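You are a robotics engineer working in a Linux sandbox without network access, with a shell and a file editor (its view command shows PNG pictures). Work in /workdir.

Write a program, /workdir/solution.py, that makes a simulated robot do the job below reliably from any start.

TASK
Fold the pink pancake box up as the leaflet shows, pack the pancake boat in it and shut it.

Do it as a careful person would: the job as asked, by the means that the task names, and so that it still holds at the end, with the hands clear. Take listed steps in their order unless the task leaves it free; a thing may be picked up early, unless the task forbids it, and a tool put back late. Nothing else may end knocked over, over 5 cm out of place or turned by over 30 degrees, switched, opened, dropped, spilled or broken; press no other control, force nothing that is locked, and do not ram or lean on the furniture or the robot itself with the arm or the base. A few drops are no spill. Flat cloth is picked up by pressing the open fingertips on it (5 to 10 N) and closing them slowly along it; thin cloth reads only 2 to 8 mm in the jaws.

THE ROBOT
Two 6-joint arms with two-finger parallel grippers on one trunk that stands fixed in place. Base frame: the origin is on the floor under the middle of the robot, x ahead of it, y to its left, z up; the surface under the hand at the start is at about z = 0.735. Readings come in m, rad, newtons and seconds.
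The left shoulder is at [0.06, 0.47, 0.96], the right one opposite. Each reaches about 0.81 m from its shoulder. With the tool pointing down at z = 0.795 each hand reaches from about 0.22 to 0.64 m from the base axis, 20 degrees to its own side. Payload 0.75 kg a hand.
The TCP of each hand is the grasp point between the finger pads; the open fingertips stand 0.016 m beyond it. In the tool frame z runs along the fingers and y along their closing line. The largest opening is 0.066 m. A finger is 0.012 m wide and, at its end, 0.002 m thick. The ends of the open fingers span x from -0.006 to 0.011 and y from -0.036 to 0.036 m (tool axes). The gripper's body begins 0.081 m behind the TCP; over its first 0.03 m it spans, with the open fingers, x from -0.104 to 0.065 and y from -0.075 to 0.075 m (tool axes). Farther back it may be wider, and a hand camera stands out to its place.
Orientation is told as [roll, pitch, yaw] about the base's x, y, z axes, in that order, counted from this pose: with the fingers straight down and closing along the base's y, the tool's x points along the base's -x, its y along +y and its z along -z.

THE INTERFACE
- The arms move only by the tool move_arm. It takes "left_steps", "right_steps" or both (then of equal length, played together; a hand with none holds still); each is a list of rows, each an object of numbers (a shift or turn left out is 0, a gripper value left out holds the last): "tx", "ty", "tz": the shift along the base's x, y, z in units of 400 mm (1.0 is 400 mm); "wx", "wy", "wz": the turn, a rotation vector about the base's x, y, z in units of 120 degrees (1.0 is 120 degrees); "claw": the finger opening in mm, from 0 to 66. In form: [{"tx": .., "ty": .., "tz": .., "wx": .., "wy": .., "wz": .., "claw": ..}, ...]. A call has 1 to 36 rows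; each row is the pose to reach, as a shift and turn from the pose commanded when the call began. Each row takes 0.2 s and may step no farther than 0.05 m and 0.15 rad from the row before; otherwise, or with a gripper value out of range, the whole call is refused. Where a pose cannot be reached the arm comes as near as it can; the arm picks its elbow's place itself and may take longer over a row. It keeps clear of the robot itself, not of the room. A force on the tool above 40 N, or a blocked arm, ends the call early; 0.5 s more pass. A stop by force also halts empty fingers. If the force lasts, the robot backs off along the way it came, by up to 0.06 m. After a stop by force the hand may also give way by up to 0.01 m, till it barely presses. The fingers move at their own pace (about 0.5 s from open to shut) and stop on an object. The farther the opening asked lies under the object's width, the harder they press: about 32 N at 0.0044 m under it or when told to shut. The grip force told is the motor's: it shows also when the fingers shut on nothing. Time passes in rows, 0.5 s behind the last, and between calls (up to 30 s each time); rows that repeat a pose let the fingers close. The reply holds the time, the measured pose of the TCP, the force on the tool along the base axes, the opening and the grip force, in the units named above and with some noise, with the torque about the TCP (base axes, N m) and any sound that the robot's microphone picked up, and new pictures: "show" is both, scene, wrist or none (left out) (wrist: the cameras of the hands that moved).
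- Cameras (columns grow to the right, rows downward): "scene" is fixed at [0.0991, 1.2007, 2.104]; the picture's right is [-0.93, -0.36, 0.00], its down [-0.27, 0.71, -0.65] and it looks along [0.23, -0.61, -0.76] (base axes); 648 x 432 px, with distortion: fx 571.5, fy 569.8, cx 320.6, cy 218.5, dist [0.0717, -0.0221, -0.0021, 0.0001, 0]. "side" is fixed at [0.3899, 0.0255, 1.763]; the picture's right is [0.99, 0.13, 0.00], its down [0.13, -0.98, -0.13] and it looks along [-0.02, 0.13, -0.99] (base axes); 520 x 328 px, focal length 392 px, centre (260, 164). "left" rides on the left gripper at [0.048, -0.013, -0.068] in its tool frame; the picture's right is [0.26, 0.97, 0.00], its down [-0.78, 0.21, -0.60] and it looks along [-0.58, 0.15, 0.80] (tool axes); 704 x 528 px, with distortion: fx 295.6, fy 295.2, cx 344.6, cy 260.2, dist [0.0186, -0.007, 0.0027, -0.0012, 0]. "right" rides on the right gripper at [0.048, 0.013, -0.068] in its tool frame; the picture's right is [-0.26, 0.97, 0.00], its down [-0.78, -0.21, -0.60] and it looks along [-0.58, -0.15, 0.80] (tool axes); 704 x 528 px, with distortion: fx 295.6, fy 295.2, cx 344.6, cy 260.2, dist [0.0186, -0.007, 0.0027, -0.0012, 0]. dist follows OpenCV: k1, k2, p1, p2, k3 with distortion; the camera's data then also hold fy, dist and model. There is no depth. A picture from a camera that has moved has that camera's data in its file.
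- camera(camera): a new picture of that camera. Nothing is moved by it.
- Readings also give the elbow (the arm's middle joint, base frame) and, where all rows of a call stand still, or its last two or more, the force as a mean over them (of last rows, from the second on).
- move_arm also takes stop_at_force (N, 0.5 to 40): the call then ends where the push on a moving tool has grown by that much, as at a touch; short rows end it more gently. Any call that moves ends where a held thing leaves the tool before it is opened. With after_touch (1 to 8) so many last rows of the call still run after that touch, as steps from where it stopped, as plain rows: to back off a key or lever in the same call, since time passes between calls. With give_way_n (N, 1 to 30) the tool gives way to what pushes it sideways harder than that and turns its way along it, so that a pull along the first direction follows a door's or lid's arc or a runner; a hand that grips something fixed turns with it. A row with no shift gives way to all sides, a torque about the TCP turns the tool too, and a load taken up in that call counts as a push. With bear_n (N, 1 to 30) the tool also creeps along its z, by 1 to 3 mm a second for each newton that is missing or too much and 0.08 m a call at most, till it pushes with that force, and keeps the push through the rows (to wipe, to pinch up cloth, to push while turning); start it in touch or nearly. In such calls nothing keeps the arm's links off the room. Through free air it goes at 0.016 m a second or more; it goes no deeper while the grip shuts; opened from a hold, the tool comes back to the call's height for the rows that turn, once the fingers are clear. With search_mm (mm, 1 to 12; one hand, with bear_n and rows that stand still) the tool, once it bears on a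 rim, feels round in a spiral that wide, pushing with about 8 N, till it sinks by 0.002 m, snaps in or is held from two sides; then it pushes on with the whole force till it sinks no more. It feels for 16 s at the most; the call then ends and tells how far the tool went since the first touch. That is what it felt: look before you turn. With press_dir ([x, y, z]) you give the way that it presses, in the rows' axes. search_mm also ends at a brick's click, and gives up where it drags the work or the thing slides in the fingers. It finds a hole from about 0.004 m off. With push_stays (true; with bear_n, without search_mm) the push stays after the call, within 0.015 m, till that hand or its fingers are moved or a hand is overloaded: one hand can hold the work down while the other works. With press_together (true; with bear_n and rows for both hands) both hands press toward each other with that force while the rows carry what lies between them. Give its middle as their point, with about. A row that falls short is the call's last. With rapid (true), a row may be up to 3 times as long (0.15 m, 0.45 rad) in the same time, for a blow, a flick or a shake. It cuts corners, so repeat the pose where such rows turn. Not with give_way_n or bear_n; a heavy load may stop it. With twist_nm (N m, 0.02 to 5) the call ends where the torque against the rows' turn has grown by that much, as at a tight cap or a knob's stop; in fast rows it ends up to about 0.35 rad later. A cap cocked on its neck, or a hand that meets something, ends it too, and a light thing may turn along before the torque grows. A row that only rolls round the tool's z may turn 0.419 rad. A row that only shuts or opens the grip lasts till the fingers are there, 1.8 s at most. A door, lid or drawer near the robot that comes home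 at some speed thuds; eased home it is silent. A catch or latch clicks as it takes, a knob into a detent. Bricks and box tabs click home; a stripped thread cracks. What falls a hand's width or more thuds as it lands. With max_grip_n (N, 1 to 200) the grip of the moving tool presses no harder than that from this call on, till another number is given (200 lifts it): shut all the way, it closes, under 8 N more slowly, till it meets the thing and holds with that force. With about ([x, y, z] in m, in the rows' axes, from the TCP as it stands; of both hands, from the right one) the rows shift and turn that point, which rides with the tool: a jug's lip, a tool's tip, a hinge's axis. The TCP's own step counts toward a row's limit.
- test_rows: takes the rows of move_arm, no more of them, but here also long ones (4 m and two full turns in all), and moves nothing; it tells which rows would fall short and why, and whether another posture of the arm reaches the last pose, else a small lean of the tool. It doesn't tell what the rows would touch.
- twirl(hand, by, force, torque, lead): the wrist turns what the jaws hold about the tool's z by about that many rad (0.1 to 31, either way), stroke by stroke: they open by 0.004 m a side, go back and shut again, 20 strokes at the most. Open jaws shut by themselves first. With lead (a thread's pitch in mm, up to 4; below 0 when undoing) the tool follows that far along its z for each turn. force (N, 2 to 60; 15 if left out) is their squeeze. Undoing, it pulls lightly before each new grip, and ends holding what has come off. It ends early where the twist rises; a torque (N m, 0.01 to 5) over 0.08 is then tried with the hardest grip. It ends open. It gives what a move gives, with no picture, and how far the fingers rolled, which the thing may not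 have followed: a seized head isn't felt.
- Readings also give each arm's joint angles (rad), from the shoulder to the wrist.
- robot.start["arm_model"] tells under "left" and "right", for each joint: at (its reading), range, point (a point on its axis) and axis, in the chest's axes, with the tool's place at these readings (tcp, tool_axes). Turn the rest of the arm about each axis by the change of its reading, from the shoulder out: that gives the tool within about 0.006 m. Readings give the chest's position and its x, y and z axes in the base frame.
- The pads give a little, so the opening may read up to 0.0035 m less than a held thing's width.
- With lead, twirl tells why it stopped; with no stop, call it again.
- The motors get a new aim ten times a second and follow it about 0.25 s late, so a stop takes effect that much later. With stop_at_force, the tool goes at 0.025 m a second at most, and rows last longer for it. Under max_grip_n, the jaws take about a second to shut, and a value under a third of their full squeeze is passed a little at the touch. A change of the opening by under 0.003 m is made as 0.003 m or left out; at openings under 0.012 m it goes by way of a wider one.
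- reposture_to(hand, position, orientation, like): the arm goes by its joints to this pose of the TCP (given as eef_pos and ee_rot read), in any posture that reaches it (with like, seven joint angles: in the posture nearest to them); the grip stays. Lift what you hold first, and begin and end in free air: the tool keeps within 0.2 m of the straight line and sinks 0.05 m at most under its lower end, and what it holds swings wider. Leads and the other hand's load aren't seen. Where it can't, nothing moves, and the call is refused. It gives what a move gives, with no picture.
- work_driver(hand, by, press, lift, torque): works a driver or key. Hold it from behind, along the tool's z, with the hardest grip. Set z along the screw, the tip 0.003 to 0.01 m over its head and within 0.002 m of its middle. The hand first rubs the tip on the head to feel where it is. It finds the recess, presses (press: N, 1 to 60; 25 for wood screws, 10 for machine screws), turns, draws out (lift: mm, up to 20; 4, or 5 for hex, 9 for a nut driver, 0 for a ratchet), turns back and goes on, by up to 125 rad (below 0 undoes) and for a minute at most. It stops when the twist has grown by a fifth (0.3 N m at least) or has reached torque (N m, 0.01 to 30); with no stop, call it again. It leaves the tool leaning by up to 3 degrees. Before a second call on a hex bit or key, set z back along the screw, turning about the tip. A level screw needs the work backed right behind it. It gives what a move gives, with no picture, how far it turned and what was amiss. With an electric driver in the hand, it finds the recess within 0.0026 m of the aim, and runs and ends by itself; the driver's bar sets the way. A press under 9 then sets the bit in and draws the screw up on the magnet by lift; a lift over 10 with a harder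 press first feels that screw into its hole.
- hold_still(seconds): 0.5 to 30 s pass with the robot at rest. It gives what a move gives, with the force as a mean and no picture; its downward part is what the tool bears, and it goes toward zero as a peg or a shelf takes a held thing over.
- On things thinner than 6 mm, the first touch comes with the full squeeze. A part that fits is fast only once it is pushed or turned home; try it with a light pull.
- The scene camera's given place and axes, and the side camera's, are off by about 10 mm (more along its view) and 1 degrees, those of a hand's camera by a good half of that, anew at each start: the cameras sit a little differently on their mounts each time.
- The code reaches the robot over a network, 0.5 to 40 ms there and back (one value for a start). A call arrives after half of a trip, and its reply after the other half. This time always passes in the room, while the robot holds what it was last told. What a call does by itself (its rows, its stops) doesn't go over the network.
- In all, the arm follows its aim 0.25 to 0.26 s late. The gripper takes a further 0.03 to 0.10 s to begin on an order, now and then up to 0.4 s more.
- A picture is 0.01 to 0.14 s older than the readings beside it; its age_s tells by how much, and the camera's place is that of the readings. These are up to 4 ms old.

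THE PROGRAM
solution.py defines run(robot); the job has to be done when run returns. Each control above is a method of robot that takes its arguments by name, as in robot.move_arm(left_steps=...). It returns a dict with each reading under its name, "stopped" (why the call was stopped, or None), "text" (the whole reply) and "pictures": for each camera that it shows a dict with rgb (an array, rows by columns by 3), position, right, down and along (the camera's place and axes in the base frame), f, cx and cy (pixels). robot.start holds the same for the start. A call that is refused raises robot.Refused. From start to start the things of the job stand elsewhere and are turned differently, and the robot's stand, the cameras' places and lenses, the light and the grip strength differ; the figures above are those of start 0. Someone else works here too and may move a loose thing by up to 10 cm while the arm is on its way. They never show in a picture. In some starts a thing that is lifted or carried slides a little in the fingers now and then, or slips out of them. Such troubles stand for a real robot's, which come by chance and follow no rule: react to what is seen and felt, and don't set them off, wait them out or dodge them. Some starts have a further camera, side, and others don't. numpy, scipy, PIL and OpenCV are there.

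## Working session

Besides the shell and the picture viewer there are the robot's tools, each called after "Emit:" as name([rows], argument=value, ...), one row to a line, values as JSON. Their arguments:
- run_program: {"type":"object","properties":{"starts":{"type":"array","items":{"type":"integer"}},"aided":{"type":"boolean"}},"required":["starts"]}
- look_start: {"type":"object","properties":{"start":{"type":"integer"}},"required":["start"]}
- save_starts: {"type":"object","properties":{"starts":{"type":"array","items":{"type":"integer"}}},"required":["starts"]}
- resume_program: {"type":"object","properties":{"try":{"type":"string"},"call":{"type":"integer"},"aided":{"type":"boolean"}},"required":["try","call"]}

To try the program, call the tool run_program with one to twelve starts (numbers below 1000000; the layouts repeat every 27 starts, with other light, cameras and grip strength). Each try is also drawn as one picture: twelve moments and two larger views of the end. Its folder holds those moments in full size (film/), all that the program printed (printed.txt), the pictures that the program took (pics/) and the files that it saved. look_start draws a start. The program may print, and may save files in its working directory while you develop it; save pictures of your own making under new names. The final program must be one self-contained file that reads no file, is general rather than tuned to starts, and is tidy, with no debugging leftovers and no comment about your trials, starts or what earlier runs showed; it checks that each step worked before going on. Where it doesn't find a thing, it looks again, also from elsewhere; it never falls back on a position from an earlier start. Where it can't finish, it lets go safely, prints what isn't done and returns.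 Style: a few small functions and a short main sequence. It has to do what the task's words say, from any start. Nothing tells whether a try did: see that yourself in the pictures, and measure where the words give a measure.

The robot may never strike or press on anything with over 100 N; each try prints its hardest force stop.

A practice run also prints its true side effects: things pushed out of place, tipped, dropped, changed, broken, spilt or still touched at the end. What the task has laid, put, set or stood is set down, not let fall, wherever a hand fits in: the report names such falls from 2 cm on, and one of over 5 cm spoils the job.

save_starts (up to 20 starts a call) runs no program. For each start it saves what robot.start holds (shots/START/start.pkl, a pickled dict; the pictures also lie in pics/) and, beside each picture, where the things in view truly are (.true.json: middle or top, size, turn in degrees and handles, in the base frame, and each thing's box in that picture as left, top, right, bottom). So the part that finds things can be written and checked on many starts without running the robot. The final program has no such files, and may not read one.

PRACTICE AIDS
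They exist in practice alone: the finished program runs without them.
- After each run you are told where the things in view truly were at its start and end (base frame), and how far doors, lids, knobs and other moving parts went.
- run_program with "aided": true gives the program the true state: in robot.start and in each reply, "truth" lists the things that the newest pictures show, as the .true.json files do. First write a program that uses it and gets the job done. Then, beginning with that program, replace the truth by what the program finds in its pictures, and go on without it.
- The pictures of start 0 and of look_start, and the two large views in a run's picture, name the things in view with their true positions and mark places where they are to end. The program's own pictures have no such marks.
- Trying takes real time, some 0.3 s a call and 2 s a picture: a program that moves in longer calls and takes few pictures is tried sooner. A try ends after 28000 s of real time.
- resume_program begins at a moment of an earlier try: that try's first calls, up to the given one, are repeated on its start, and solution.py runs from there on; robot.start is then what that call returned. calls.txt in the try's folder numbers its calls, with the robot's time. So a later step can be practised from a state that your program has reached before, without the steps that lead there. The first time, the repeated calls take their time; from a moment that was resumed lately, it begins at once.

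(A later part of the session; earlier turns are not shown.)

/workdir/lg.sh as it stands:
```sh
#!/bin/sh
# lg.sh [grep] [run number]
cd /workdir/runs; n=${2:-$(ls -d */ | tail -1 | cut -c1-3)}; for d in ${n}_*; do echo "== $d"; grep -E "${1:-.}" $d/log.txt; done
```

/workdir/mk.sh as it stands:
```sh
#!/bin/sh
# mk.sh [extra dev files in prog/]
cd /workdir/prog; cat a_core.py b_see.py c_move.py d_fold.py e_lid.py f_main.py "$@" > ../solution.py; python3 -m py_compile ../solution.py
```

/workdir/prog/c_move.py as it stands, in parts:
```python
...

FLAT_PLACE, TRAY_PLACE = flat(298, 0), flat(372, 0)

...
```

```bash
cd /workdir && cat prog/e_lid.py prog/f_main.py prog/z_dev.py
```

```text
# ---------------------------------------------------------------- the boat

PARK = flat(480, -260, 90)
GRIP_HEIGHT = 10


def find_boat(rig, arm):
    for x, y in ((400, -215), (400, -330), (380, -100), (300, -250)):
        rig.move({arm: route(arm, hand(x, y, 260, 0, 10, 220), 66, 260)})
        boat = spot_boat(rig.look(arm))
        if boat is not None:
            return boat
    raise Unfinished("the boat is not to be seen")


def grip_on(arm, boat):
    """The hand's pose on the boat, in the boat's frame: it leans along the boat as far as the arm's reach needs."""
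    for lean in (0, 12, -12, 22, -22, 30, -30):
        grip = hand(0, 0, GRIP_HEIGHT, 0, lean, 0)
        if arm.reaches(boat @ grip) and arm.reaches(boat @ shift(-25, 0, 50) @ grip):
            return grip
    raise Unfinished("the boat is out of reach")


def take_boat(rig, arm, boat):
    """Look at the boat from close by and grip it lightly across its middle; gives its pose and the grip."""
    for _ in range(4):
        grip = grip_on(arm, boat)
        rig.move({arm: route(arm, boat @ shift(-25, 0, 50) @ grip, 66, 60)})
        seen = spot_boat(rig.look(arm))
        seen = find_boat(rig, arm) if seen is None else min(seen, seen @ flat(0, 0, 180), key=lambda T: norm(gap(T, boat)[1]))
        steady, boat = near(seen, boat, 12, 6), seen
        if steady:
            rig.move({arm: [raised(boat @ grip, 38)]})
            rig.settle(arm)
            rig.move({arm: [boat @ grip]}, 8)
            rig.settle(arm)
            rig.grip(arm, 0, max_grip_n=5)
            rig.wait(1)
            check_boat(arm)
            return boat, grip
    raise Mishap("the boat does not stay where it was seen")


def check_boat(arm):
    if not 42 < arm.width < 58:
        raise Mishap("the boat is not in the hand")
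    arm.holding = True


def carry(rig, arm, boat, grip, places):
    """Lead the boat through places and set it down at the last; if the way is blocked, bring it back."""
    try:
        rig.move({arm: [place @ grip for place in places[:-1]]}, 15)
        rig.settle(arm)
        check_boat(arm)
        rig.move({arm: [places[-1] @ grip]}, 5)
    except Mishap:
        if 42 < arm.width < 58:
            height = arm.goal[2, 3] / MM
            rig.move({arm: [lifted(places[1] @ grip, height), lifted(boat @ grip, height), boat @ grip]}, 10)
        raise
    rig.settle(arm)
    rig.grip(arm, 58, max_grip_n=200)


def park_boat(rig, arm):
    """Set the boat aside, so that the blank has room."""
    for _ in range(4):
        boat = find_boat(rig, arm)
        if near(boat, PARK, 20, 25):
            return
        try:
            boat, grip = take_boat(rig, arm, boat)
            carry(rig, arm, boat, grip, [raised(boat, 15), raised(blend(boat, PARK, 0.5), 15), raised(PARK, 15), PARK])
            leave(rig, arm)
        except Mishap as mishap:
            recover(rig, mishap)
    raise Unfinished("the boat is in the blank's way")


def pack(rig, arm):
    """Carry the boat in from the side, leaning away from the lid, and check that it stands in the box."""
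    def over(u, v, z):
        return rig.box @ hand(u, v, z, 90, 12, 180) @ inv(hand(0, 0, GRIP_HEIGHT))
    boat, grip = take_boat(rig, arm, find_boat(rig, arm))
    way = [raised(boat, 15), over(-10, -265, 32), over(-10, -210, 32), over(-5, -200, 88), over(3, -3, 88), over(13, -3, 60), over(13, -3, 18.5)]
    carry(rig, arm, boat, grip, way)
    rig.move({arm: [over(13, -3, 45) @ grip, over(0, -30, 100) @ grip]}, 12)
    seen = spot_boat(rig.look(arm), CARD)
    rig.move({arm: [over(-30, -150, 120) @ grip]})
    if seen is None or norm(gap(seen, rig.box)[0]) > 30 * MM:
        raise Mishap("the boat is not in the box")


# ---------------------------------------------------------------- the lid

def lid_frame(angle):
    """Turns what is given for the upright lid to where it is when shut by `angle`."""
    return about([0, -1, 0], [59, 0, 59.6], angle)


def tuck_frame(lid, angle):
    return lid_frame(lid) @ about([0, -1, 0], [59, 0, 174.3], angle)


def set_lid_back(rig, arm):
    """Bend the lid back, so that the hand has room over the box."""
    def touch(angle):
        return mirrored(arm, *(lid_frame(angle) @ shift(52, 50, 163))[:3, 3] / MM, 0, 28, 170)
    hold_side(rig, rig.other(arm))
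    inspect(rig)
    travel(rig, arm, touch(12), 0, 150)
    work(rig, arm, [touch(-10), touch(-25), at(touch(-45), [2, 0, -1])], 6)
    rig.wait(5)
    work(rig, arm, [touch(-15), touch(12)], 10)
    let_go(rig, rig.other(arm), 30)


def on_wing(arm, angle, lid, off=0):
    return lid_frame(lid) @ about(arm.side * UP, [59, 86.9 * arm.side, 0], angle) @ mirrored(arm, 59, 114, 139 + off, -90, 12, 90)


def swing_wings(rig):
    """Pinch both wings, swing them in and lower the lid until they stand between the side walls."""
    def swung(arm, share):
        angle = np.interp(share, [0.3, 1], [rig.angles.get(arm.name + " wing", 0), 91])
        return on_wing(arm, angle, np.interp(share, [0, 0.3], [rig.angles["lid"], 0]))
    for arm in rig.arms:
        travel(rig, arm, swung(arm, 0) @ shift(z=-30), 60, 170)
    both(rig, lambda arm: [swung(arm, 0)] + [at(swung(arm, 0), claw=0)] * 3, 10)
    for arm in rig.arms:
        check_pinch(arm)
    both(rig, lambda arm: [at(swung(arm, k), -4 * UP) for k in np.linspace(0, 1, 11)], 8)
    both(rig, lambda arm: [at(on_wing(arm, 91, a), -4 * UP) for a in range(5, 56, 5)], 6)


def tuck_wings(rig, arm):
    """Fold the wings in; then press the lid further down, so that it no longer springs up far enough to let them out."""
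    def release(arm):
        pose = on_wing(arm, 91, 55)
        away = [shift(v=v * arm.side) @ on_wing(arm, 91, 55, 45) for v in (0, 0, 60)]
        rig.move({arm: placed(rig, [at(pose, claw=14), pose, *away, mirrored(arm, -20, 160, 130, 0, 12, 90)])}, 12)

    def on_lid(angle):
        return mirrored(arm, *(lid_frame(angle) @ shift(61.5, 0, 145))[:3, 3] / MM + (0, 20, 0), -30, 20, 90)
    swing_wings(rig)
    release(arm)
    travel(rig, arm, on_lid(46), 0, 150)
    work(rig, arm, [at(on_lid(56), -2 * UP)], 3)
    release(rig.other(arm))
    work(rig, arm, [at(on_lid(a), -4 * UP) for a in (62, 68, 74)], 4)
    rig.wait(6)
    work(rig, arm, [on_lid(a) for a in range(68, 35, -8)], 6)


def crease_tuck(rig, arm):
    """Pinch the tuck flap from the side and bend it over."""
    def grip(angle, lid=50):
        return tuck_frame(lid, angle) @ mirrored(arm, 59, 70, 200, 90, 90, 90)
    tuck = rig.angles.get("tuck", 0)
    first = grip(tuck, rig.angles["lid"])
    rig.move({arm: placed(rig, [mirrored(arm, -40, 180, 150, 20, 10, 90), at(first @ shift(z=-45), claw=50)])})
    rig.settle(arm)
    work(rig, arm, [first], 10)
    rig.grip(arm, 0)
    check_pinch(arm)
    work(rig, arm, [grip(a) for a in np.linspace(tuck, 100, 8)], 8)
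    rig.wait(8)
    work(rig, arm, [grip(80), grip(60)], 8)
    let_go(rig, arm, 16, 45)
    rig.move({arm: placed(rig, [mirrored(arm, -30, 160, 190, -20, 30, 90)])})


def astride(arm, lid, tuck, on_tuck=36, force=0):
    """Waypoint with one fingertip on the outside of the tuck flap and one on the lid, pushing toward the lid's crease."""
    tips = [(tuck_frame(lid, tuck) @ shift(60.5, 0, 174.3 + on_tuck))[:3, 3], (lid_frame(lid) @ shift(60.5, 0, 146))[:3, 3]]
    y, middle = unit(tips[1] - tips[0]), (tips[0] + tips[1]) / 2
    x = np.cross(y, heading(90 * arm.side))
    z = -np.sign(x[2]) * x * np.cos(np.radians(25)) - heading(90 * arm.side) * np.sin(np.radians(25))
    y = y * -np.sign(np.cross(y, z)[2])
    return at(frame(np.transpose([np.cross(y, z), y, z]), middle), force * unit((59, 0, 59.6) - tips[0] / MM), norm(tips[1] - tips[0]) / MM)


def lower_lid(rig, arm):
    """Fold the tuck flap under the lid between the fingers, let it down behind the front wall and press the lid home."""
    def press(lid, force):
        spot = (lid_frame(lid) @ shift(61, 0, 146))[:3, 3]
        pose = frame(p=spot) @ about([0, 1, 0], [0, 0, 0], -8) @ mirrored(arm, 0, 0, 0, -90, 20, 90)
        return at(finger(pose, np.sign(pose[0, 1]), 60), -force * UP, 60)
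    lid, tuck = rig.angles["lid"], rig.angles["tuck"]
    travel(rig, arm, raised(astride(arm, lid, tuck)[0], 20), 66, 170)
    work(rig, arm, [astride(arm, 50, a, 36, np.interp(a, [tuck, 110], [0, 4])) for a in np.linspace(tuck, 110, 5)], 3)
    work(rig, arm, [astride(arm, 50, a, 36, 4) for a in (120, 130, 140, 150)], 3)
    rig.wait(6)
    work(rig, arm, [astride(arm, a, 140, 34, 3) for a in (55, 60, 66, 72)], 5)
    work(rig, arm, [astride(arm, 73, 120, 30, 2), astride(arm, 74, 104, 22, 1), astride(arm, 75, 85, 18)], 5)
    work(rig, arm, [press(76, 3), press(90, 5), press(90, 12)], 4)
    rig.wait(10)
    leave(rig, arm, 120)


def shut(rig, arm):
    other = rig.other(arm)
    hold(rig, other, mirrored(other, 10, 94.5, 62, 0, 38, 90))
    inspect(rig)
    if rig.angles.get("tuck", 0) < 45 or rig.angles["lid"] > 58:
        crease_tuck(rig, arm)
        inspect(rig, {"lid": 52, "tuck": 52})
    lower_lid(rig, arm)
    leave(rig, other, 120)

# ---------------------------------------------------------------- the job

def recover(rig, reason):
    print("Letting go:", reason)
    for arm in sorted(rig.arms, key=lambda arm: (arm.holding, -arm.push[2])):
        with suppress(Mishap):
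            rig.grip(arm, arm.claw, max_grip_n=200)
            let_go(rig, arm, min(66, arm.width + 24))
        with suppress(Mishap):
            leave(rig, arm, 120)


def achieve(rig, step, arm, expected, slack=20):
    """Do a step until the pictures show the first of the `expected` angles reached, but for `slack`."""
    for _ in range(3):
        try:
            step(rig, arm)
            smooth = True
        except Mishap as mishap:
            recover(rig, mishap)
            smooth = False
        inspect(rig, expected)
        if smooth and all(abs(rig.angles[name] - expected[name]) < slack for name in list(expected)[:1]):
            return
    raise Unfinished(f"{step.__name__.replace('_', ' ')} failed three times")


def lay_out(rig):
    """Find the blank, clear the boat away and bring the blank to where both hands reach all of it."""
    for arm in rig.arms:
        rig.sync(arm)
        arm.relax()
    find_box(rig)
    calibrate(rig)
    park_boat(rig, rig.right)
    for _ in range(3):
        inspect(rig)
        slide(rig, FLAT_PLACE)
        if calibrate(rig) == len(CALIBRATION_VIEWS):
            return inspect(rig)
    raise Unfinished("the pictures of the blank do not agree")


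def fold_tray(rig):
    left, right = rig.arms
    for arm in right, left:
        achieve(rig, fold_back_ear, arm, {arm.name + " back ear": 103})
    achieve(rig, bend_back, left, {"back": 29}, 10)
    slide(rig, TRAY_PLACE)
    achieve(rig, fold_front, right, {"front": 96, "left front ear": -45, "right front ear": -45})
    for arm in right, left:
        achieve(rig, fold_front_ear, arm, {arm.name + " front ear": 101})
    for arm in right, left:
        achieve(rig, fold_side, arm, side_angles(arm, 90, 90, 90))
    rig.angles = dict.fromkeys(rig.angles, 90)


def fill(rig):
    achieve(rig, set_lid_back, rig.left, {"lid": -17}, 8)
    achieve(rig, pack, rig.right, {})


def close(rig):
    achieve(rig, tuck_wings, rig.right, {"lid": 56, "left wing": 86, "right wing": 86}, 16)
    achieve(rig, shut, rig.left, {"lid": 90, "tuck": 90}, 8)


def run(robot):
    rig, stages = Rig(robot), [lay_out, fold_tray, fill, close]
    try:
        while stages:
            stages[0](rig)
            stages.pop(0)
        print("The boat is packed and the box is shut.")
    except (Mishap, Unfinished, robot.Refused) as reason:
        print("Not done:", ", ".join(stage.__name__.replace("_", " ") for stage in stages))
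        recover(rig, reason)


# ================================================================ DEV ONLY
import pickle, os, time, traceback, sys
np.set_printoptions(suppress=True, linewidth=170)
D = dict(n=0, t=0, truth={}, W=None, step=0, skip=0, stop=99, shots=0)
NAME = {'outer wall': 'wall', 'wall top': 'rim', 'inner wall': 'lining', 'lid wing': 'wing', 'front wall': 'front', 'back wall': 'back', 'tuck flap': 'tuck'}
def short(n): return ''.join({'left':'L','right':'R','front':'f','back':'b','ear':'E','wall':'W','rim':'R','lining':'I','wing':'G'}.get(w, w) for w in n.split())
def say(*a):
    with open('log.txt', 'a') as f: f.write('#%d %ds ' % (D['n'], D['t']) + ' '.join(' '.join(map(str, a)).replace('[ ', '[').split()).replace('[ ', '[') + '\n')
class Spy:
    def __init__(s, robot): s.r = robot; s.start = robot.start; s.Refused = robot.Refused
    def __getattr__(s, k):
        f = getattr(s.r, k)
        def g(**kw):
            r = f(**kw); D['n'] += 1; D['t'] = r.get('t', D['t'])
            if k != 'camera': D['truth'] = {}; D['reply'] = {k: v for k, v in r.items() if k != 'pictures'}
            for t in r.get('truth', []): D['truth'][t['name']] = t
            for l in r['text'].split('\n'):
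                if l.startswith('heard'): say('SOUND', l[:100])
            if r.get('stopped'): say('STOPPED', where(), str(r['stopped'])[:200])
            for key in r:
                if 'out of reach' in key: say('REACH', where(), key[:150], r[key])
            return r
        return g
def where(): return '/'.join('%s:%d' % (f.name, f.lineno) for f in traceback.extract_stack() if f.name in STEPS)
def true_box():
    T = D['truth']; b = T.get('pink pancake box')
    if b is None: return None
    yaw = np.radians(b['yaw'] + 90); ys = []
    for n, s in (('left outer wall', 0), ('right outer wall', np.pi), ('front wall', -np.pi / 2), ('back wall', np.pi / 2)):
        t = T.get('pink pancake box ' + n)
        if t: ys.append((np.arctan2(t['axis'][1], t['axis'][0]) + s - yaw + np.pi) % (2 * np.pi) - np.pi)
    return flat(b['centre'][0] / MM, b['centre'][1] / MM, np.degrees(yaw + (np.mean(ys) if ys else 0)))
def true_angles():
    out = {}
    for n, t in D['truth'].items():
        if 'now' in t and n.startswith('pink'):
            n = n[17:]
            for a, b in NAME.items(): n = n.replace(a, b)
            out[n] = t['now']
    return out
def pose_text(T): return '%.0f,%.0f,%.1f' % (*T[:2, 3] / MM, yaw_of(T))
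def report(rig, tag, expected=()):
    s, B, A = 'box ' + pose_text(rig.box), true_box(), true_angles()
    if B is not None and D['W'] is not None:
        E = inv(D['W'] @ B) @ rig.box; s += ' err %.1f,%.1f,%.1f' % (*E[:2, 3] / MM, yaw_of(E))
        if D['truth']['pink pancake box']['tilt']: s += ' TILT %s' % D['truth']['pink pancake box']['tilt']
    last = D.setdefault('last', {})
    for n in PANELS:
        e, t = rig.angles.get(n, 0), A.get(n)
        if n in expected or (t is not None and (abs(e - t) > 8 or abs(t - last.get(n, 0)) > 8)):
            s += ' %s=%.0f' % (short(n), e) + ('' if t is None else '(%.0f)' % t)
        if t is not None: last[n] = t
    say(tag, s)
def state(rig, tag='', cams=('side',)):
    for c in cams: rig.robot.camera(camera=c if c in rig.robot.start['pictures'] or c != 'side' else 'scene')
    s, B = '', true_box()
    if B is not None and D['W'] is not None: s = 'moved ' + pose_text(inv(rig.box) @ D['W'] @ B) + ' t%s' % D['truth']['pink pancake box']['tilt']
    last = D.setdefault('last2', {})
    for n, t in true_angles().items():
        if abs(t - last.get(n, 0)) > 2: s += ' %s=%.0f' % (short(n), t); last[n] = t
    for a in rig.arms:
        R = rig.box[:3, :3].T
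        s += ' |%s %s e%s F%s w%.1f' % (a.name[0], ((inv(rig.box) @ a.pose())[:3, 3] / MM).round().astype(int), (R @ gap(a.goal, a.pose())[0] / MM).round().astype(int), np.round(D['reply'][a.name + '_wrist_force']).astype(int), a.width)
    say('  ' + tag, s)
_look, _agreement, _inspect, _calibrate, _add, _spot, _achieve, _slide, _recover, _park, _check = Rig.look, agreement, inspect, calibrate, Calibration.add, spot_boat, achieve, slide, recover, park_boat, check_boat
def look(s, arm):
    p = s.robot.camera(camera=arm.name)['pictures'][arm.name]; v = View(p, arm)
    v.raw = dict(p, rgb=cv2.imencode('.jpg', p['rgb'], [1, 97, cv2.IMWRITE_JPEG_SAMPLING_FACTOR, cv2.IMWRITE_JPEG_SAMPLING_FACTOR_444])[1], balance=arm.balance, camera=v.camera, q=v.q, width=v.width, arm=arm.name); return v
Rig.look = look
def agreement(views, box, angles):
    D['agree'], D['views'] = _agreement(views, box, angles), views; return D['agree']
def inspect(rig, expected=()):
    before = rig.box, dict(rig.angles); _inspect(rig, expected)
    report(rig, 'see[%s] %.2f' % (where().split('/')[-1].split(':')[0], D['agree']), expected); B = true_box()
    if B is not None and D['W'] is not None:
        pickle.dump(dict(views=[v.raw for v in D['views']], before=before, expected=expected, box=D['W'] @ B, angles={**D['last']}, got=(rig.box, rig.angles)), open('see%03d.pkl' % D['n'], 'wb'))
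def add(s, view):
    c = _add(s, view); D['counts'].setdefault(s.arm.name, []).append(int(c)); return c
Calibration.add = add
def calibrate(rig):
    D['counts'] = {}; r = _calibrate(rig); B = true_box()
    if B is not None: D['W'] = rig.box @ inv(B)
    say('cal', *D['counts'].values(), 'box', pose_text(rig.box), '' if B is None else 'true ' + pose_text(B)); return r
def spot_boat(view, floor=0):
    b, t = _spot(view, floor), D['truth'].get('pancake boat'); s = 'boat ' + ('None' if b is None else pose_text(b))
    if t and D['W'] is not None:
        T = D['W'] @ flat(t['centre'][0] / MM, t['centre'][1] / MM, t['yaw'])
        if b is not None: E = inv(b) @ T; s += ' err %.1f,%.1f,%.0f' % (*-E[:2, 3] / MM, (yaw_of(E) + 90) % 180 - 90)
        else: s += ' true ' + pose_text(T)
        if t['tilt']: s += ' TILT %s' % t['tilt']
    pickle.dump(dict(view=view.raw, floor=floor), open('boat%03d.pkl' % D['n'], 'wb')); say(s); return b
def check_boat(arm): say('boat width %.1f' % arm.width); _check(arm)
def recover(rig, reason): say('RECOVER', reason); _recover(rig, reason)
def counted(f):
    def g(rig, *a):
        if 'lay_out' in where(): return f(rig, *a)
        D['step'] += 1
        if D['step'] < D['skip']: return
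        robot, rig.robot = rig.robot, None
        pickle.dump(dict(D={k: D[k] for k in ('n', 'W', 'step', 'last', 'stage')}, rig={k: v for k, v in rig.__dict__.items() if k not in ('arms', 'left', 'right')}, arms=[x.__dict__ for x in rig.arms]), open('step%d.pkl' % D['step'], 'wb')); rig.robot = robot
        if D['step'] > D['stop']: raise SystemExit
        say('STEP', D['step'], getattr(a[0], '__name__', 'slide')); f(rig, *a)
    return g
achieve, slide = counted(_achieve), counted(_slide)
STEPS = 'tuck_in press_lid swing_wings lay_out calibrate drag slide park_boat take_boat carry pack prise overfold fold_back_ear bend_back lift_front fold_front fold_front_ear hold_back hold_side lift_side roll_side press_tabs fold_side set_lid_back tuck_wings crease_tuck lower_lid shut recover achieve'.split()
RESUME, STOP = None, 99
def run(robot):
    D['stop'] = STOP; stages = [lay_out, fold_tray, fill, close]
    if RESUME:
        d = pickle.load(open('/workdir/runs/%s/step%d.pkl' % RESUME, 'rb')); rig = Rig.__new__(Rig); rig.__dict__.update(d['rig'])
        rig.arms = rig.left, rig.right = Arm.__new__(Arm), Arm.__new__(Arm)
        for a, v in zip(rig.arms, d['arms']): a.holding = False; a.__dict__.update(v)
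        rig.robot = Spy(robot); D.update(d['D']); D['skip'], D['step'] = D['step'], 0; stages = stages[1:]
    else: rig = Rig(Spy(robot))
    try:
        for stage in stages: D['stage'] = stage.__name__; stage(rig)
        say('DONE')
    except (Mishap, Unfinished, robot.Refused) as reason:
        say('FAILED', where(), reason); recover(rig, reason)
    except SystemExit: say('STOP')
    except Exception: say('CRASH', traceback.format_exc()[-600:])
```

```bash
cd /workdir && sed -i 's/FLAT_PLACE, TRAY_PLACE = flat(298, 0), flat(372, 0)/FLAT_PLACE, TRAY_PLACE = flat(298, 0), flat(372, 28)/' prog/c_move.py && sed -i 's/{"back": 29}, 10/{"back": 34}, 12/' prog/f_main.py && cat > prog/x.py <<'E'
RESUME, STOP = ('058_start21', 12), 13
E
./mk.sh z_dev.py x.py && grep STEP runs/058_start21/log.txt runs/058_start13/log.txt runs/058_start5/log.txt | grep -E "STEP 1[123]"
```

```text
runs/058_start21/log.txt:#344 819s STEP 11 pack
runs/058_start21/log.txt:#370 866s STEP 12 tuck_wings
runs/058_start13/log.txt:#365 870s STEP 11 pack
runs/058_start13/log.txt:#387 915s STEP 12 tuck_wings
runs/058_start5/log.txt:#413 947s STEP 11 pack
runs/058_start5/log.txt:#439 995s STEP 12 tuck_wings
```

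Emit:
resume_program(try="058_start21", call=370, aided=true)

```text
start 21: the program ran to its end; ended at 1051 s after 66 calls; force stops 0; side effects: none; picture: runs/060_start21/film.png
truly, at the start (base frame, m): pink pancake box middle [0.408, 0.269, 0.736], turned -60.0 degrees; pancake boat middle [0.574, -0.039, 0.753], turned -173.0 degrees; pink pancake box inside top [0.412, 0.271, 0.738], turned -60.0 degrees; beater jar middle [0.585, -0.495, 0.791], turned -90.0 degrees; pink pancake box left outer wall middle [0.344, 0.379, 0.736], turned to -0.0 degrees (shut 90.0, open 0.0); pink pancake box left wall top middle [0.328, 0.407, 0.736], turned to 0.0 degrees (shut 90.0, open 0.0); pink pancake box left inner wall middle [0.312, 0.435, 0.736], turned to 0.0 degrees (shut 90.0, open 0.0); pink pancake box left back ear middle [0.423, 0.417, 0.736], turned to 0.0 degrees (shut 90.0, open 0.0); pink pancake box left front ear middle [0.273, 0.33, 0.736], turned to -0.0 degrees (shut 90.0, open 0.0); wooden crank knob middle [0.56, -0.39, 0.753], turned -90.0 degrees; pink pancake box back wall middle [0.484, 0.313, 0.736], turned to -0.0 degrees (shut 90.0, open 0.0); pink pancake box front wall middle [0.332, 0.225, 0.736], turned to 0.0 degrees (shut 90.0, open 0.0); pink pancake box left lid wing middle [0.506, 0.45, 0.736], turned to 0.0 degrees (shut 90.0, open 0.0); pink pancake box lid middle [0.559, 0.356, 0.736], turned to -0.0 degrees (shut 90.0, open 0.0); beater whisk middle [0.685, -0.379, 0.819], turned -90.0 degrees; pink pancake box right outer wall middle [0.472, 0.158, 0.736], turned to -0.0 degrees (shut 90.0, open 0.0)
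truly, at the end (base frame, m): pink pancake box middle [0.365, 0.004, 0.736], turned -91.0 degrees; pancake boat middle [0.381, 0.002, 0.756], turned -92.0 degrees; pink pancake box inside top [0.369, 0.004, 0.738], turned -91.0 degrees; pink pancake box left wall top middle [0.367, 0.099, 0.794], turned to 91.5 degrees (shut 90.0, open 0.0); pink pancake box right wall top middle [0.364, -0.091, 0.795], turned to 82.0 degrees (shut 90.0, open 0.0); pink pancake box left lid wing middle [0.367, 0.091, 0.771], turned to 88.9 degrees (shut 90.0, open 0.0); pink pancake box left outer wall middle [0.367, 0.102, 0.766], turned to 89.5 degrees (shut 90.0, open 0.0); pink pancake box right lid wing middle [0.364, -0.084, 0.771], turned to 87.7 degrees (shut 90.0, open 0.0); pink pancake box right outer wall middle [0.364, -0.095, 0.766], turned to 89.6 degrees (shut 90.0, open 0.0); pink pancake box right inner wall middle [0.364, -0.088, 0.767], turned to 98.3 degrees (shut 90.0, open 0.0); pink pancake box left inner wall middle [0.367, 0.095, 0.766], turned to 87.8 degrees (shut 90.0, open 0.0); pink pancake box lid middle [0.366, 0.004, 0.792], turned to 90.9 degrees (shut 90.0, open 0.0); pink pancake box front wall middle [0.306, 0.005, 0.765], turned to 89.1 degrees (shut 90.0, open 0.0); pink pancake box tuck flap middle [0.309, 0.005, 0.764], turned to 89.0 degrees (shut 90.0, open 0.0); pink pancake box back wall middle [0.424, 0.003, 0.766], turned to 91.3 degrees (shut 90.0, open 0.0); wooden crank knob middle [0.56, -0.39, 0.753], turned -90.0 degrees
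truly, parts that move: pink pancake box left outer wall turns from 90 (shut) to 0 (open) degrees: -0 at the start, -0 to 89.5 on the way, 89.5 at the end; pink pancake box left wall top turns from 90 (shut) to 0 (open) degrees: 0 at the start, 0 to 91.6 on the way, 91.5 at the end; pink pancake box left inner wall turns from 90 (shut) to 0 (open) degrees: 0 at the start, 0 to 87.8 on the way, 87.8 at the end; pink pancake box left back ear turns from 90 (shut) to 0 (open) degrees: 0 at the start, 0 to 89.5 on the way, 89.5 at the end; pink pancake box left front ear turns from 90 (shut) to 0 (open) degrees: -0 at the start, -0 to 89.6 on the way, 89.6 at the end; pink pancake box back wall turns from 90 (shut) to 0 (open) degrees: -0 at the start, -0 to 91.3 on the way, 91.3 at the end; pink pancake box front wall turns from 90 (shut) to 0 (open) degrees: 0 at the start, 0 to 89.5 on the way, 89.1 at the end; pink pancake box left lid wing turns from 90 (shut) to 0 (open) degrees: 0 at the start, -1.2 to 90.4 on the way, 88.9 at the end
Letting go: left hand out of reach, approached as far as the arm can
```

```bash
cd /workdir && ./lg.sh . 060
```

```text
== 060_start21
#370 0s STEP 12 tuck_wings
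#371 871s REACH achieve:1199/tuck_wings:1117/swing_wings:1100 left hand out of reach, approached as far as the arm can row 22 (row 22: the arm would meet the robot's body; short by 0.011 m and 0.0 rad)
#373 873s RECOVER left hand out of reach, approached as far as the arm can
#375 876s REACH achieve:1202/recover:1354/recover:1190 left hand out of reach, approached as far as the arm can row 7 (row 7: the arm would meet the robot's body; short by 0.012 m and 0.0 rad)
#384 888s see[achieve] 0.86 box 375,3,-0.8 err -1.0,-0.4,-0.2 lid=-20(-19) LG=-2(0) RG=-3(-1) RR=90(81) RI=90(99)
#403 946s see[achieve] 0.97 box 370,3,-0.8 err -2.2,-1.0,-0.2 lid=62(60) LG=86(88) RG=86(88) RR=90(81) RI=90(99)
#403 946s STEP 13 shut
#408 958s see[shut] 0.97 box 370,2,-0.8 err -2.2,-1.2,-0.2 RR=90(81) RI=90(99)
#420 997s see[shut] 0.98 box 372,2,-0.8 err -1.2,-1.3,-0.2 lid=52(51) tuck=54(54) RR=90(81) RI=90(99)
#436 1050s see[achieve] 0.94 box 373,3,-1.4 err -0.6,-0.9,-0.3 lid=87(91) tuck=88(89) RI=90(98)
#436 1050s DONE
```

View /workdir/runs/060_start21/film.png

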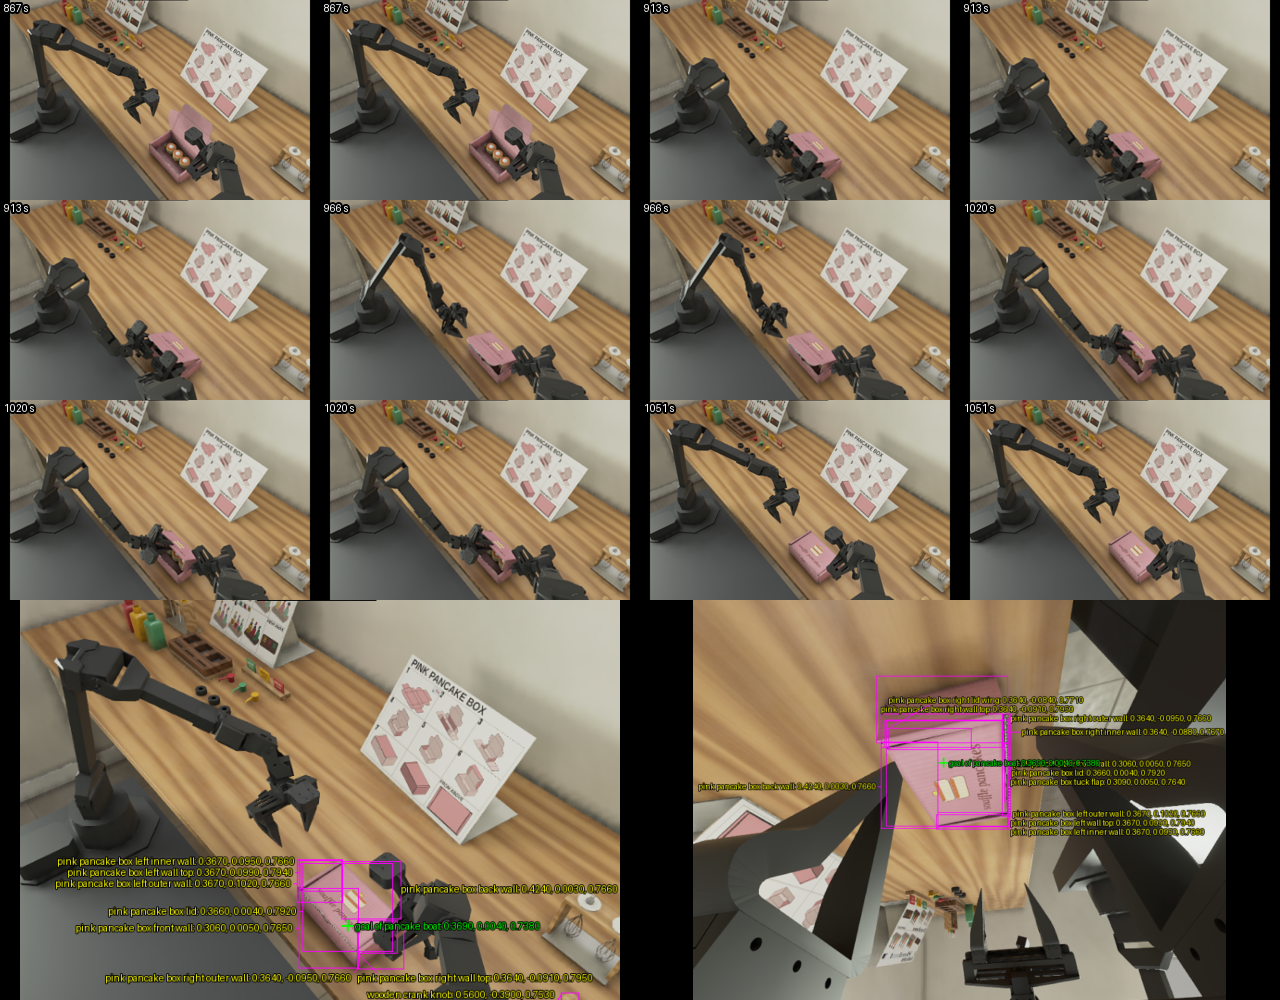

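```bash
cd /workdir && grep -A6 "STEP 12" runs/058_start21/log.txt | cut -c1-250; grep -n "^37[0-3]" -A0 runs/060_start21/calls.txt | cut -c1-400; grep -n "^37[0-3]" -A0 runs/058_start21/calls.txt | cut -c1-400; cat tmp/sim.py; cat tmp/dry.py; cat tmp/marg.py
```

```text
#370 866s STEP 12 tuck_wings
#392 926s see[achieve] 0.92 box 346,63,-24.2 err -1.3,-1.1,-0.7 lid=23(23) LG=86(48) RG=72(74)
#398 945s RECOVER the left hand missed the card
#407 961s see[achieve] 0.93 box 339,64,-27.6 err 0.0,-0.4,-0.8 lid=20(22) LG=84(41) RG=69(70)
#413 979s RECOVER the left hand missed the card
#422 996s see[achieve] 0.93 box 348,96,-50.2 err 0.4,-0.7,-0.7 lid=22(24) LG=39(41) RG=69(71)
#422 996s FAILED tuck wings failed three times
370:370 866.6 s camera
371:371 871.6 s move_arm
372:372 872.4 s reposture_to
373:373 873.1 s reposture_to
370:370 866.6 s camera
371:371 871.2 s move_arm
372:372 871.9 s move_arm
373:373 875.3 s move_arm
"""load(run, step) gives a rig at that step with a fake robot; rows are printed by show."""
import sys,pickle
for f in 'a_core b_see c_move d_fold e_lid f_main'.split(): exec(compile(open(f'/workdir/prog/{f}.py').read(),f,'exec'))
np.set_printoptions(suppress=True, linewidth=170)
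LOG=[]
def play(self,aims,**o):
    n=max(len(a) for a in aims.values())
    for i in range(n):
        for arm,a in aims.items():
            arm.aim=a[min(i,len(a)-1)][0]; arm.q=arm.aim-arm.lag(arm.aim)-arm.trim; c=a[min(i,len(a)-1)][1]
            arm.width=c if c>0 else 1.8
            LOG.append((arm.name,i,arm.q.copy(),arm.pose()))
Rig.play=play; Rig.sync=lambda s,a:None; Rig.look=lambda s,a:None; Rig.wait=lambda s,t:None
def measure(views,box,angles,expected): return box,{**angles,**expected}
agreement=lambda *a:1
def load(run,step):
    d=pickle.load(open('/workdir/runs/%s/step%d.pkl'%(run,step),'rb')); rig=Rig.__new__(Rig); rig.__dict__.update(d['rig'])
    rig.arms=rig.left,rig.right=Arm.__new__(Arm),Arm.__new__(Arm)
    for a,v in zip(rig.arms,d['arms']): a.holding=False; a.__dict__.update(v)
    return rig
def dump(name,every=1):
    for n,i,q,P in [l for l in LOG if l[0]==name][::every]:
        print(i,np.degrees(q).round().astype(int),(P[:3,3]/MM).round().astype(int),P[:3,2].round(2),'wrist',(apply(P,[0,0,-.216])/MM).round().astype(int))
"""Dry run with a fake robot: reach, limits, hand-hand, hand-stand, hand-box clearance. usage: dry.py starts..."""
import sys,pickle,os,json,glob,inspect as I
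for f in 'a_core b_see c_move d_fold e_lid f_main'.split(): exec(compile(open(f'/workdir/prog/{f}.py').read(),f,'exec'))
PARTS=[((-38,-75,-125),(12,75,-90)),((-107,-21,-150),(-38,21,-105)),((12,-25,-110),(62,25,-75)),((-35,-30,-220),(25,30,-125)),((-25,-45,-90),(18,45,-55))]
G=np.concatenate([np.stack(np.meshgrid(*[np.linspace(a,b,5) for a,b in zip(lo,hi)]),-1).reshape(-1,3) for lo,hi in PARTS])*MM
PN='rail housing camera wrist knuckle'.split(); INFO={}
def dist(p):
    d=[]
    for n,(lo,hi) in zip(PN,PARTS):
        o=np.maximum(np.array(lo)-p,p-np.array(hi)); e=np.where(o.max(1)>0,norm(np.maximum(o,0),axis=1),o.max(1)); d.append((e.min(),n,e.argmin()))
    m=min(d); INFO['last']=m[1:]; return m[0]
def where(): return '/'.join([f.function for f in I.stack(0) if f.filename[1]=='_' and f.function not in('move','achieve','run','travel','work','settle')][:2][::-1])
warn={}; S={}
def play(self,aims,**o):
    n=max(len(a) for a in aims.values()); w=where(); S['rows']+=n+3
    pts=np.concatenate([apply(T,PANELS[k][3]) for k,T in panel_poses(self.box,self.angles).items()])
    def note(k,v,lim,txt=''):
        if v<lim: warn[w,k]=min(warn.get((w,k),(999,)),(round(v),txt))
    for i in range(n):
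        for arm,a in aims.items():
            arm.aim=a[min(i,len(a)-1)][0]; arm.q=arm.aim-arm.lag(arm.aim)-arm.trim; c=a[min(i,len(a)-1)][1]
            arm.width=c if c>0 else (48.5 if 'boat' in w or 'carry' in w else 1.8)
            P=arm.pose(); g=apply(P,G)/MM
            note(arm.name[0]+' stand',np.maximum(g[:,0]-172,g[:,2]-125).min(),3); note(arm.name[0]+' table',g[:,2].min(),8)
            d=dist(apply(inv(P),pts)/MM); note(arm.name[0]+' box',d,6,INFO['last'][0]+'@'+str(np.int32(apply(inv(self.box),pts[INFO['last'][1]])/MM)))
            note(arm.name[0]+' reach',606-norm(apply(inv(arm.base)@P,[0,0,-.216])-arm.points[1])/MM,12); note(arm.name[0]+' q5',np.degrees(arm.q[4]),16); lim=np.degrees(np.minimum(arm.q-arm.limits[:,0],arm.limits[:,1]-arm.q)); note(arm.name[0]+' limit',lim.min(),6,'q%d'%(lim.argmin()+1))
        A,B=self.left.pose(),self.right.pose(); d=dist(apply(inv(A)@B,G)/MM); i=INFO['last']; note('hands',d,12,'L'+i[0]+'/R'+PN[i[1]//125]+'@'+str(np.int32(apply(inv(self.box)@B,G[i[1]])/MM))); d=dist(apply(inv(B)@A,G)/MM); i=INFO['last']; note('hands',d,12,'R'+i[0]+'/L'+PN[i[1]//125]+'@'+str(np.int32(apply(inv(self.box)@A,G[i[1]])/MM)))
    for arm,a in aims.items():
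        r=arm.rows(a); P=np.array([[x[k] for k in('tx','ty','tz')] for x in r])*.4
        if len(P)>1 and norm(np.diff(P,axis=0),axis=1).max()>.05: note('LONG',0,1)
Rig.play=play; Rig.sync=lambda s,a:None; Rig.look=lambda s,a:None
def wait(s,t): S['rows']+=5*t
Rig.wait=wait
Arm.lag=lambda s,q:np.zeros(6); Arm.learn=lambda s,b:None
Calibration.add=lambda s,v:100
def find_box(rig): rig.box=S['box']
def measure(views,box,angles,expected): return box,{**angles,**expected}
scan_angle=lambda v,b,a,n:a[n]; agreement=lambda *a:1
spot_boat=lambda v,floor=0:S['boat']
_carry,_drag,_press,_hb=carry,drag,press_tabs,hold_back
def carry(rig,arm,boat,grip,places): _carry(rig,arm,boat,grip,places); S['boat']=places[-1]
def drag(rig,goal): _drag(rig,goal); rig.box=goal
def press_tabs(rig,arm): rig.angles.update(side_angles(arm,90,90,90)); _press(rig,arm); rig.clicks+=2
def hold_back(rig,arm): _hb(rig,arm); rig.angles['back']=90
class Fake: Refused=KeyboardInterrupt
for s in map(int,sys.argv[1:]):
    r=Fake(); r.start=pickle.load(open(f'/workdir/shots/{s}/start.pkl','rb'))
    T={x['name']:x for f in glob.glob(f'/workdir/shots/{s}/pics/*.true.json') for x in json.load(open(f))['things']}
    b,o=T['pink pancake box'],T['pancake boat']
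    S.update(rows=0,box=flat(*np.array(b['centre'][:2])/MM,b['yaw']+90),boat=flat(*np.array(o['centre'][:2])/MM,o['yaw']%180)); warn.clear()
    if os.environ.get('LAY'):
        try: lay_out(Rig(r))
        except (Mishap,Unfinished) as e: print('FAIL',e)
    else: run(r)
    print(s,'%ds'%(S['rows']/5),'; '.join(f'{w} {k} {v[0]} {v[1]}' for (w,k),v in warn.items()))
src=open('/workdir/tmp/dry.py').read().split("class Fake")[0]
src=src.replace("/MM,12); lim","/MM,30); lim").replace("lim.min(),6,","lim.min(),10,").replace("g[:,2]-125).min(),3)","g[:,2]-125).min(),22)")
exec(src)
class Fake: Refused=KeyboardInterrupt; start=pickle.load(open('/workdir/shots/10/start.pkl','rb'))
for a in sys.argv[1:]:
    TRAY_PLACE=flat(*eval(a)); rig=Rig(Fake); rig.box=FLAT_PLACE; S.update(rows=0,boat=PARK); warn.clear()
    try: fold_tray(rig); fill(rig); close(rig)
    except Exception as e: print('FAIL',e)
    print(a,'; '.join(f'{w.split("/")[-1] if w.split("/")[-1] not in ("hold","leave","let_go","grip") else w} {k} {v[0]}' for (w,k),v in warn.items() if k.split()[-1] in ('reach','limit','stand')))
```

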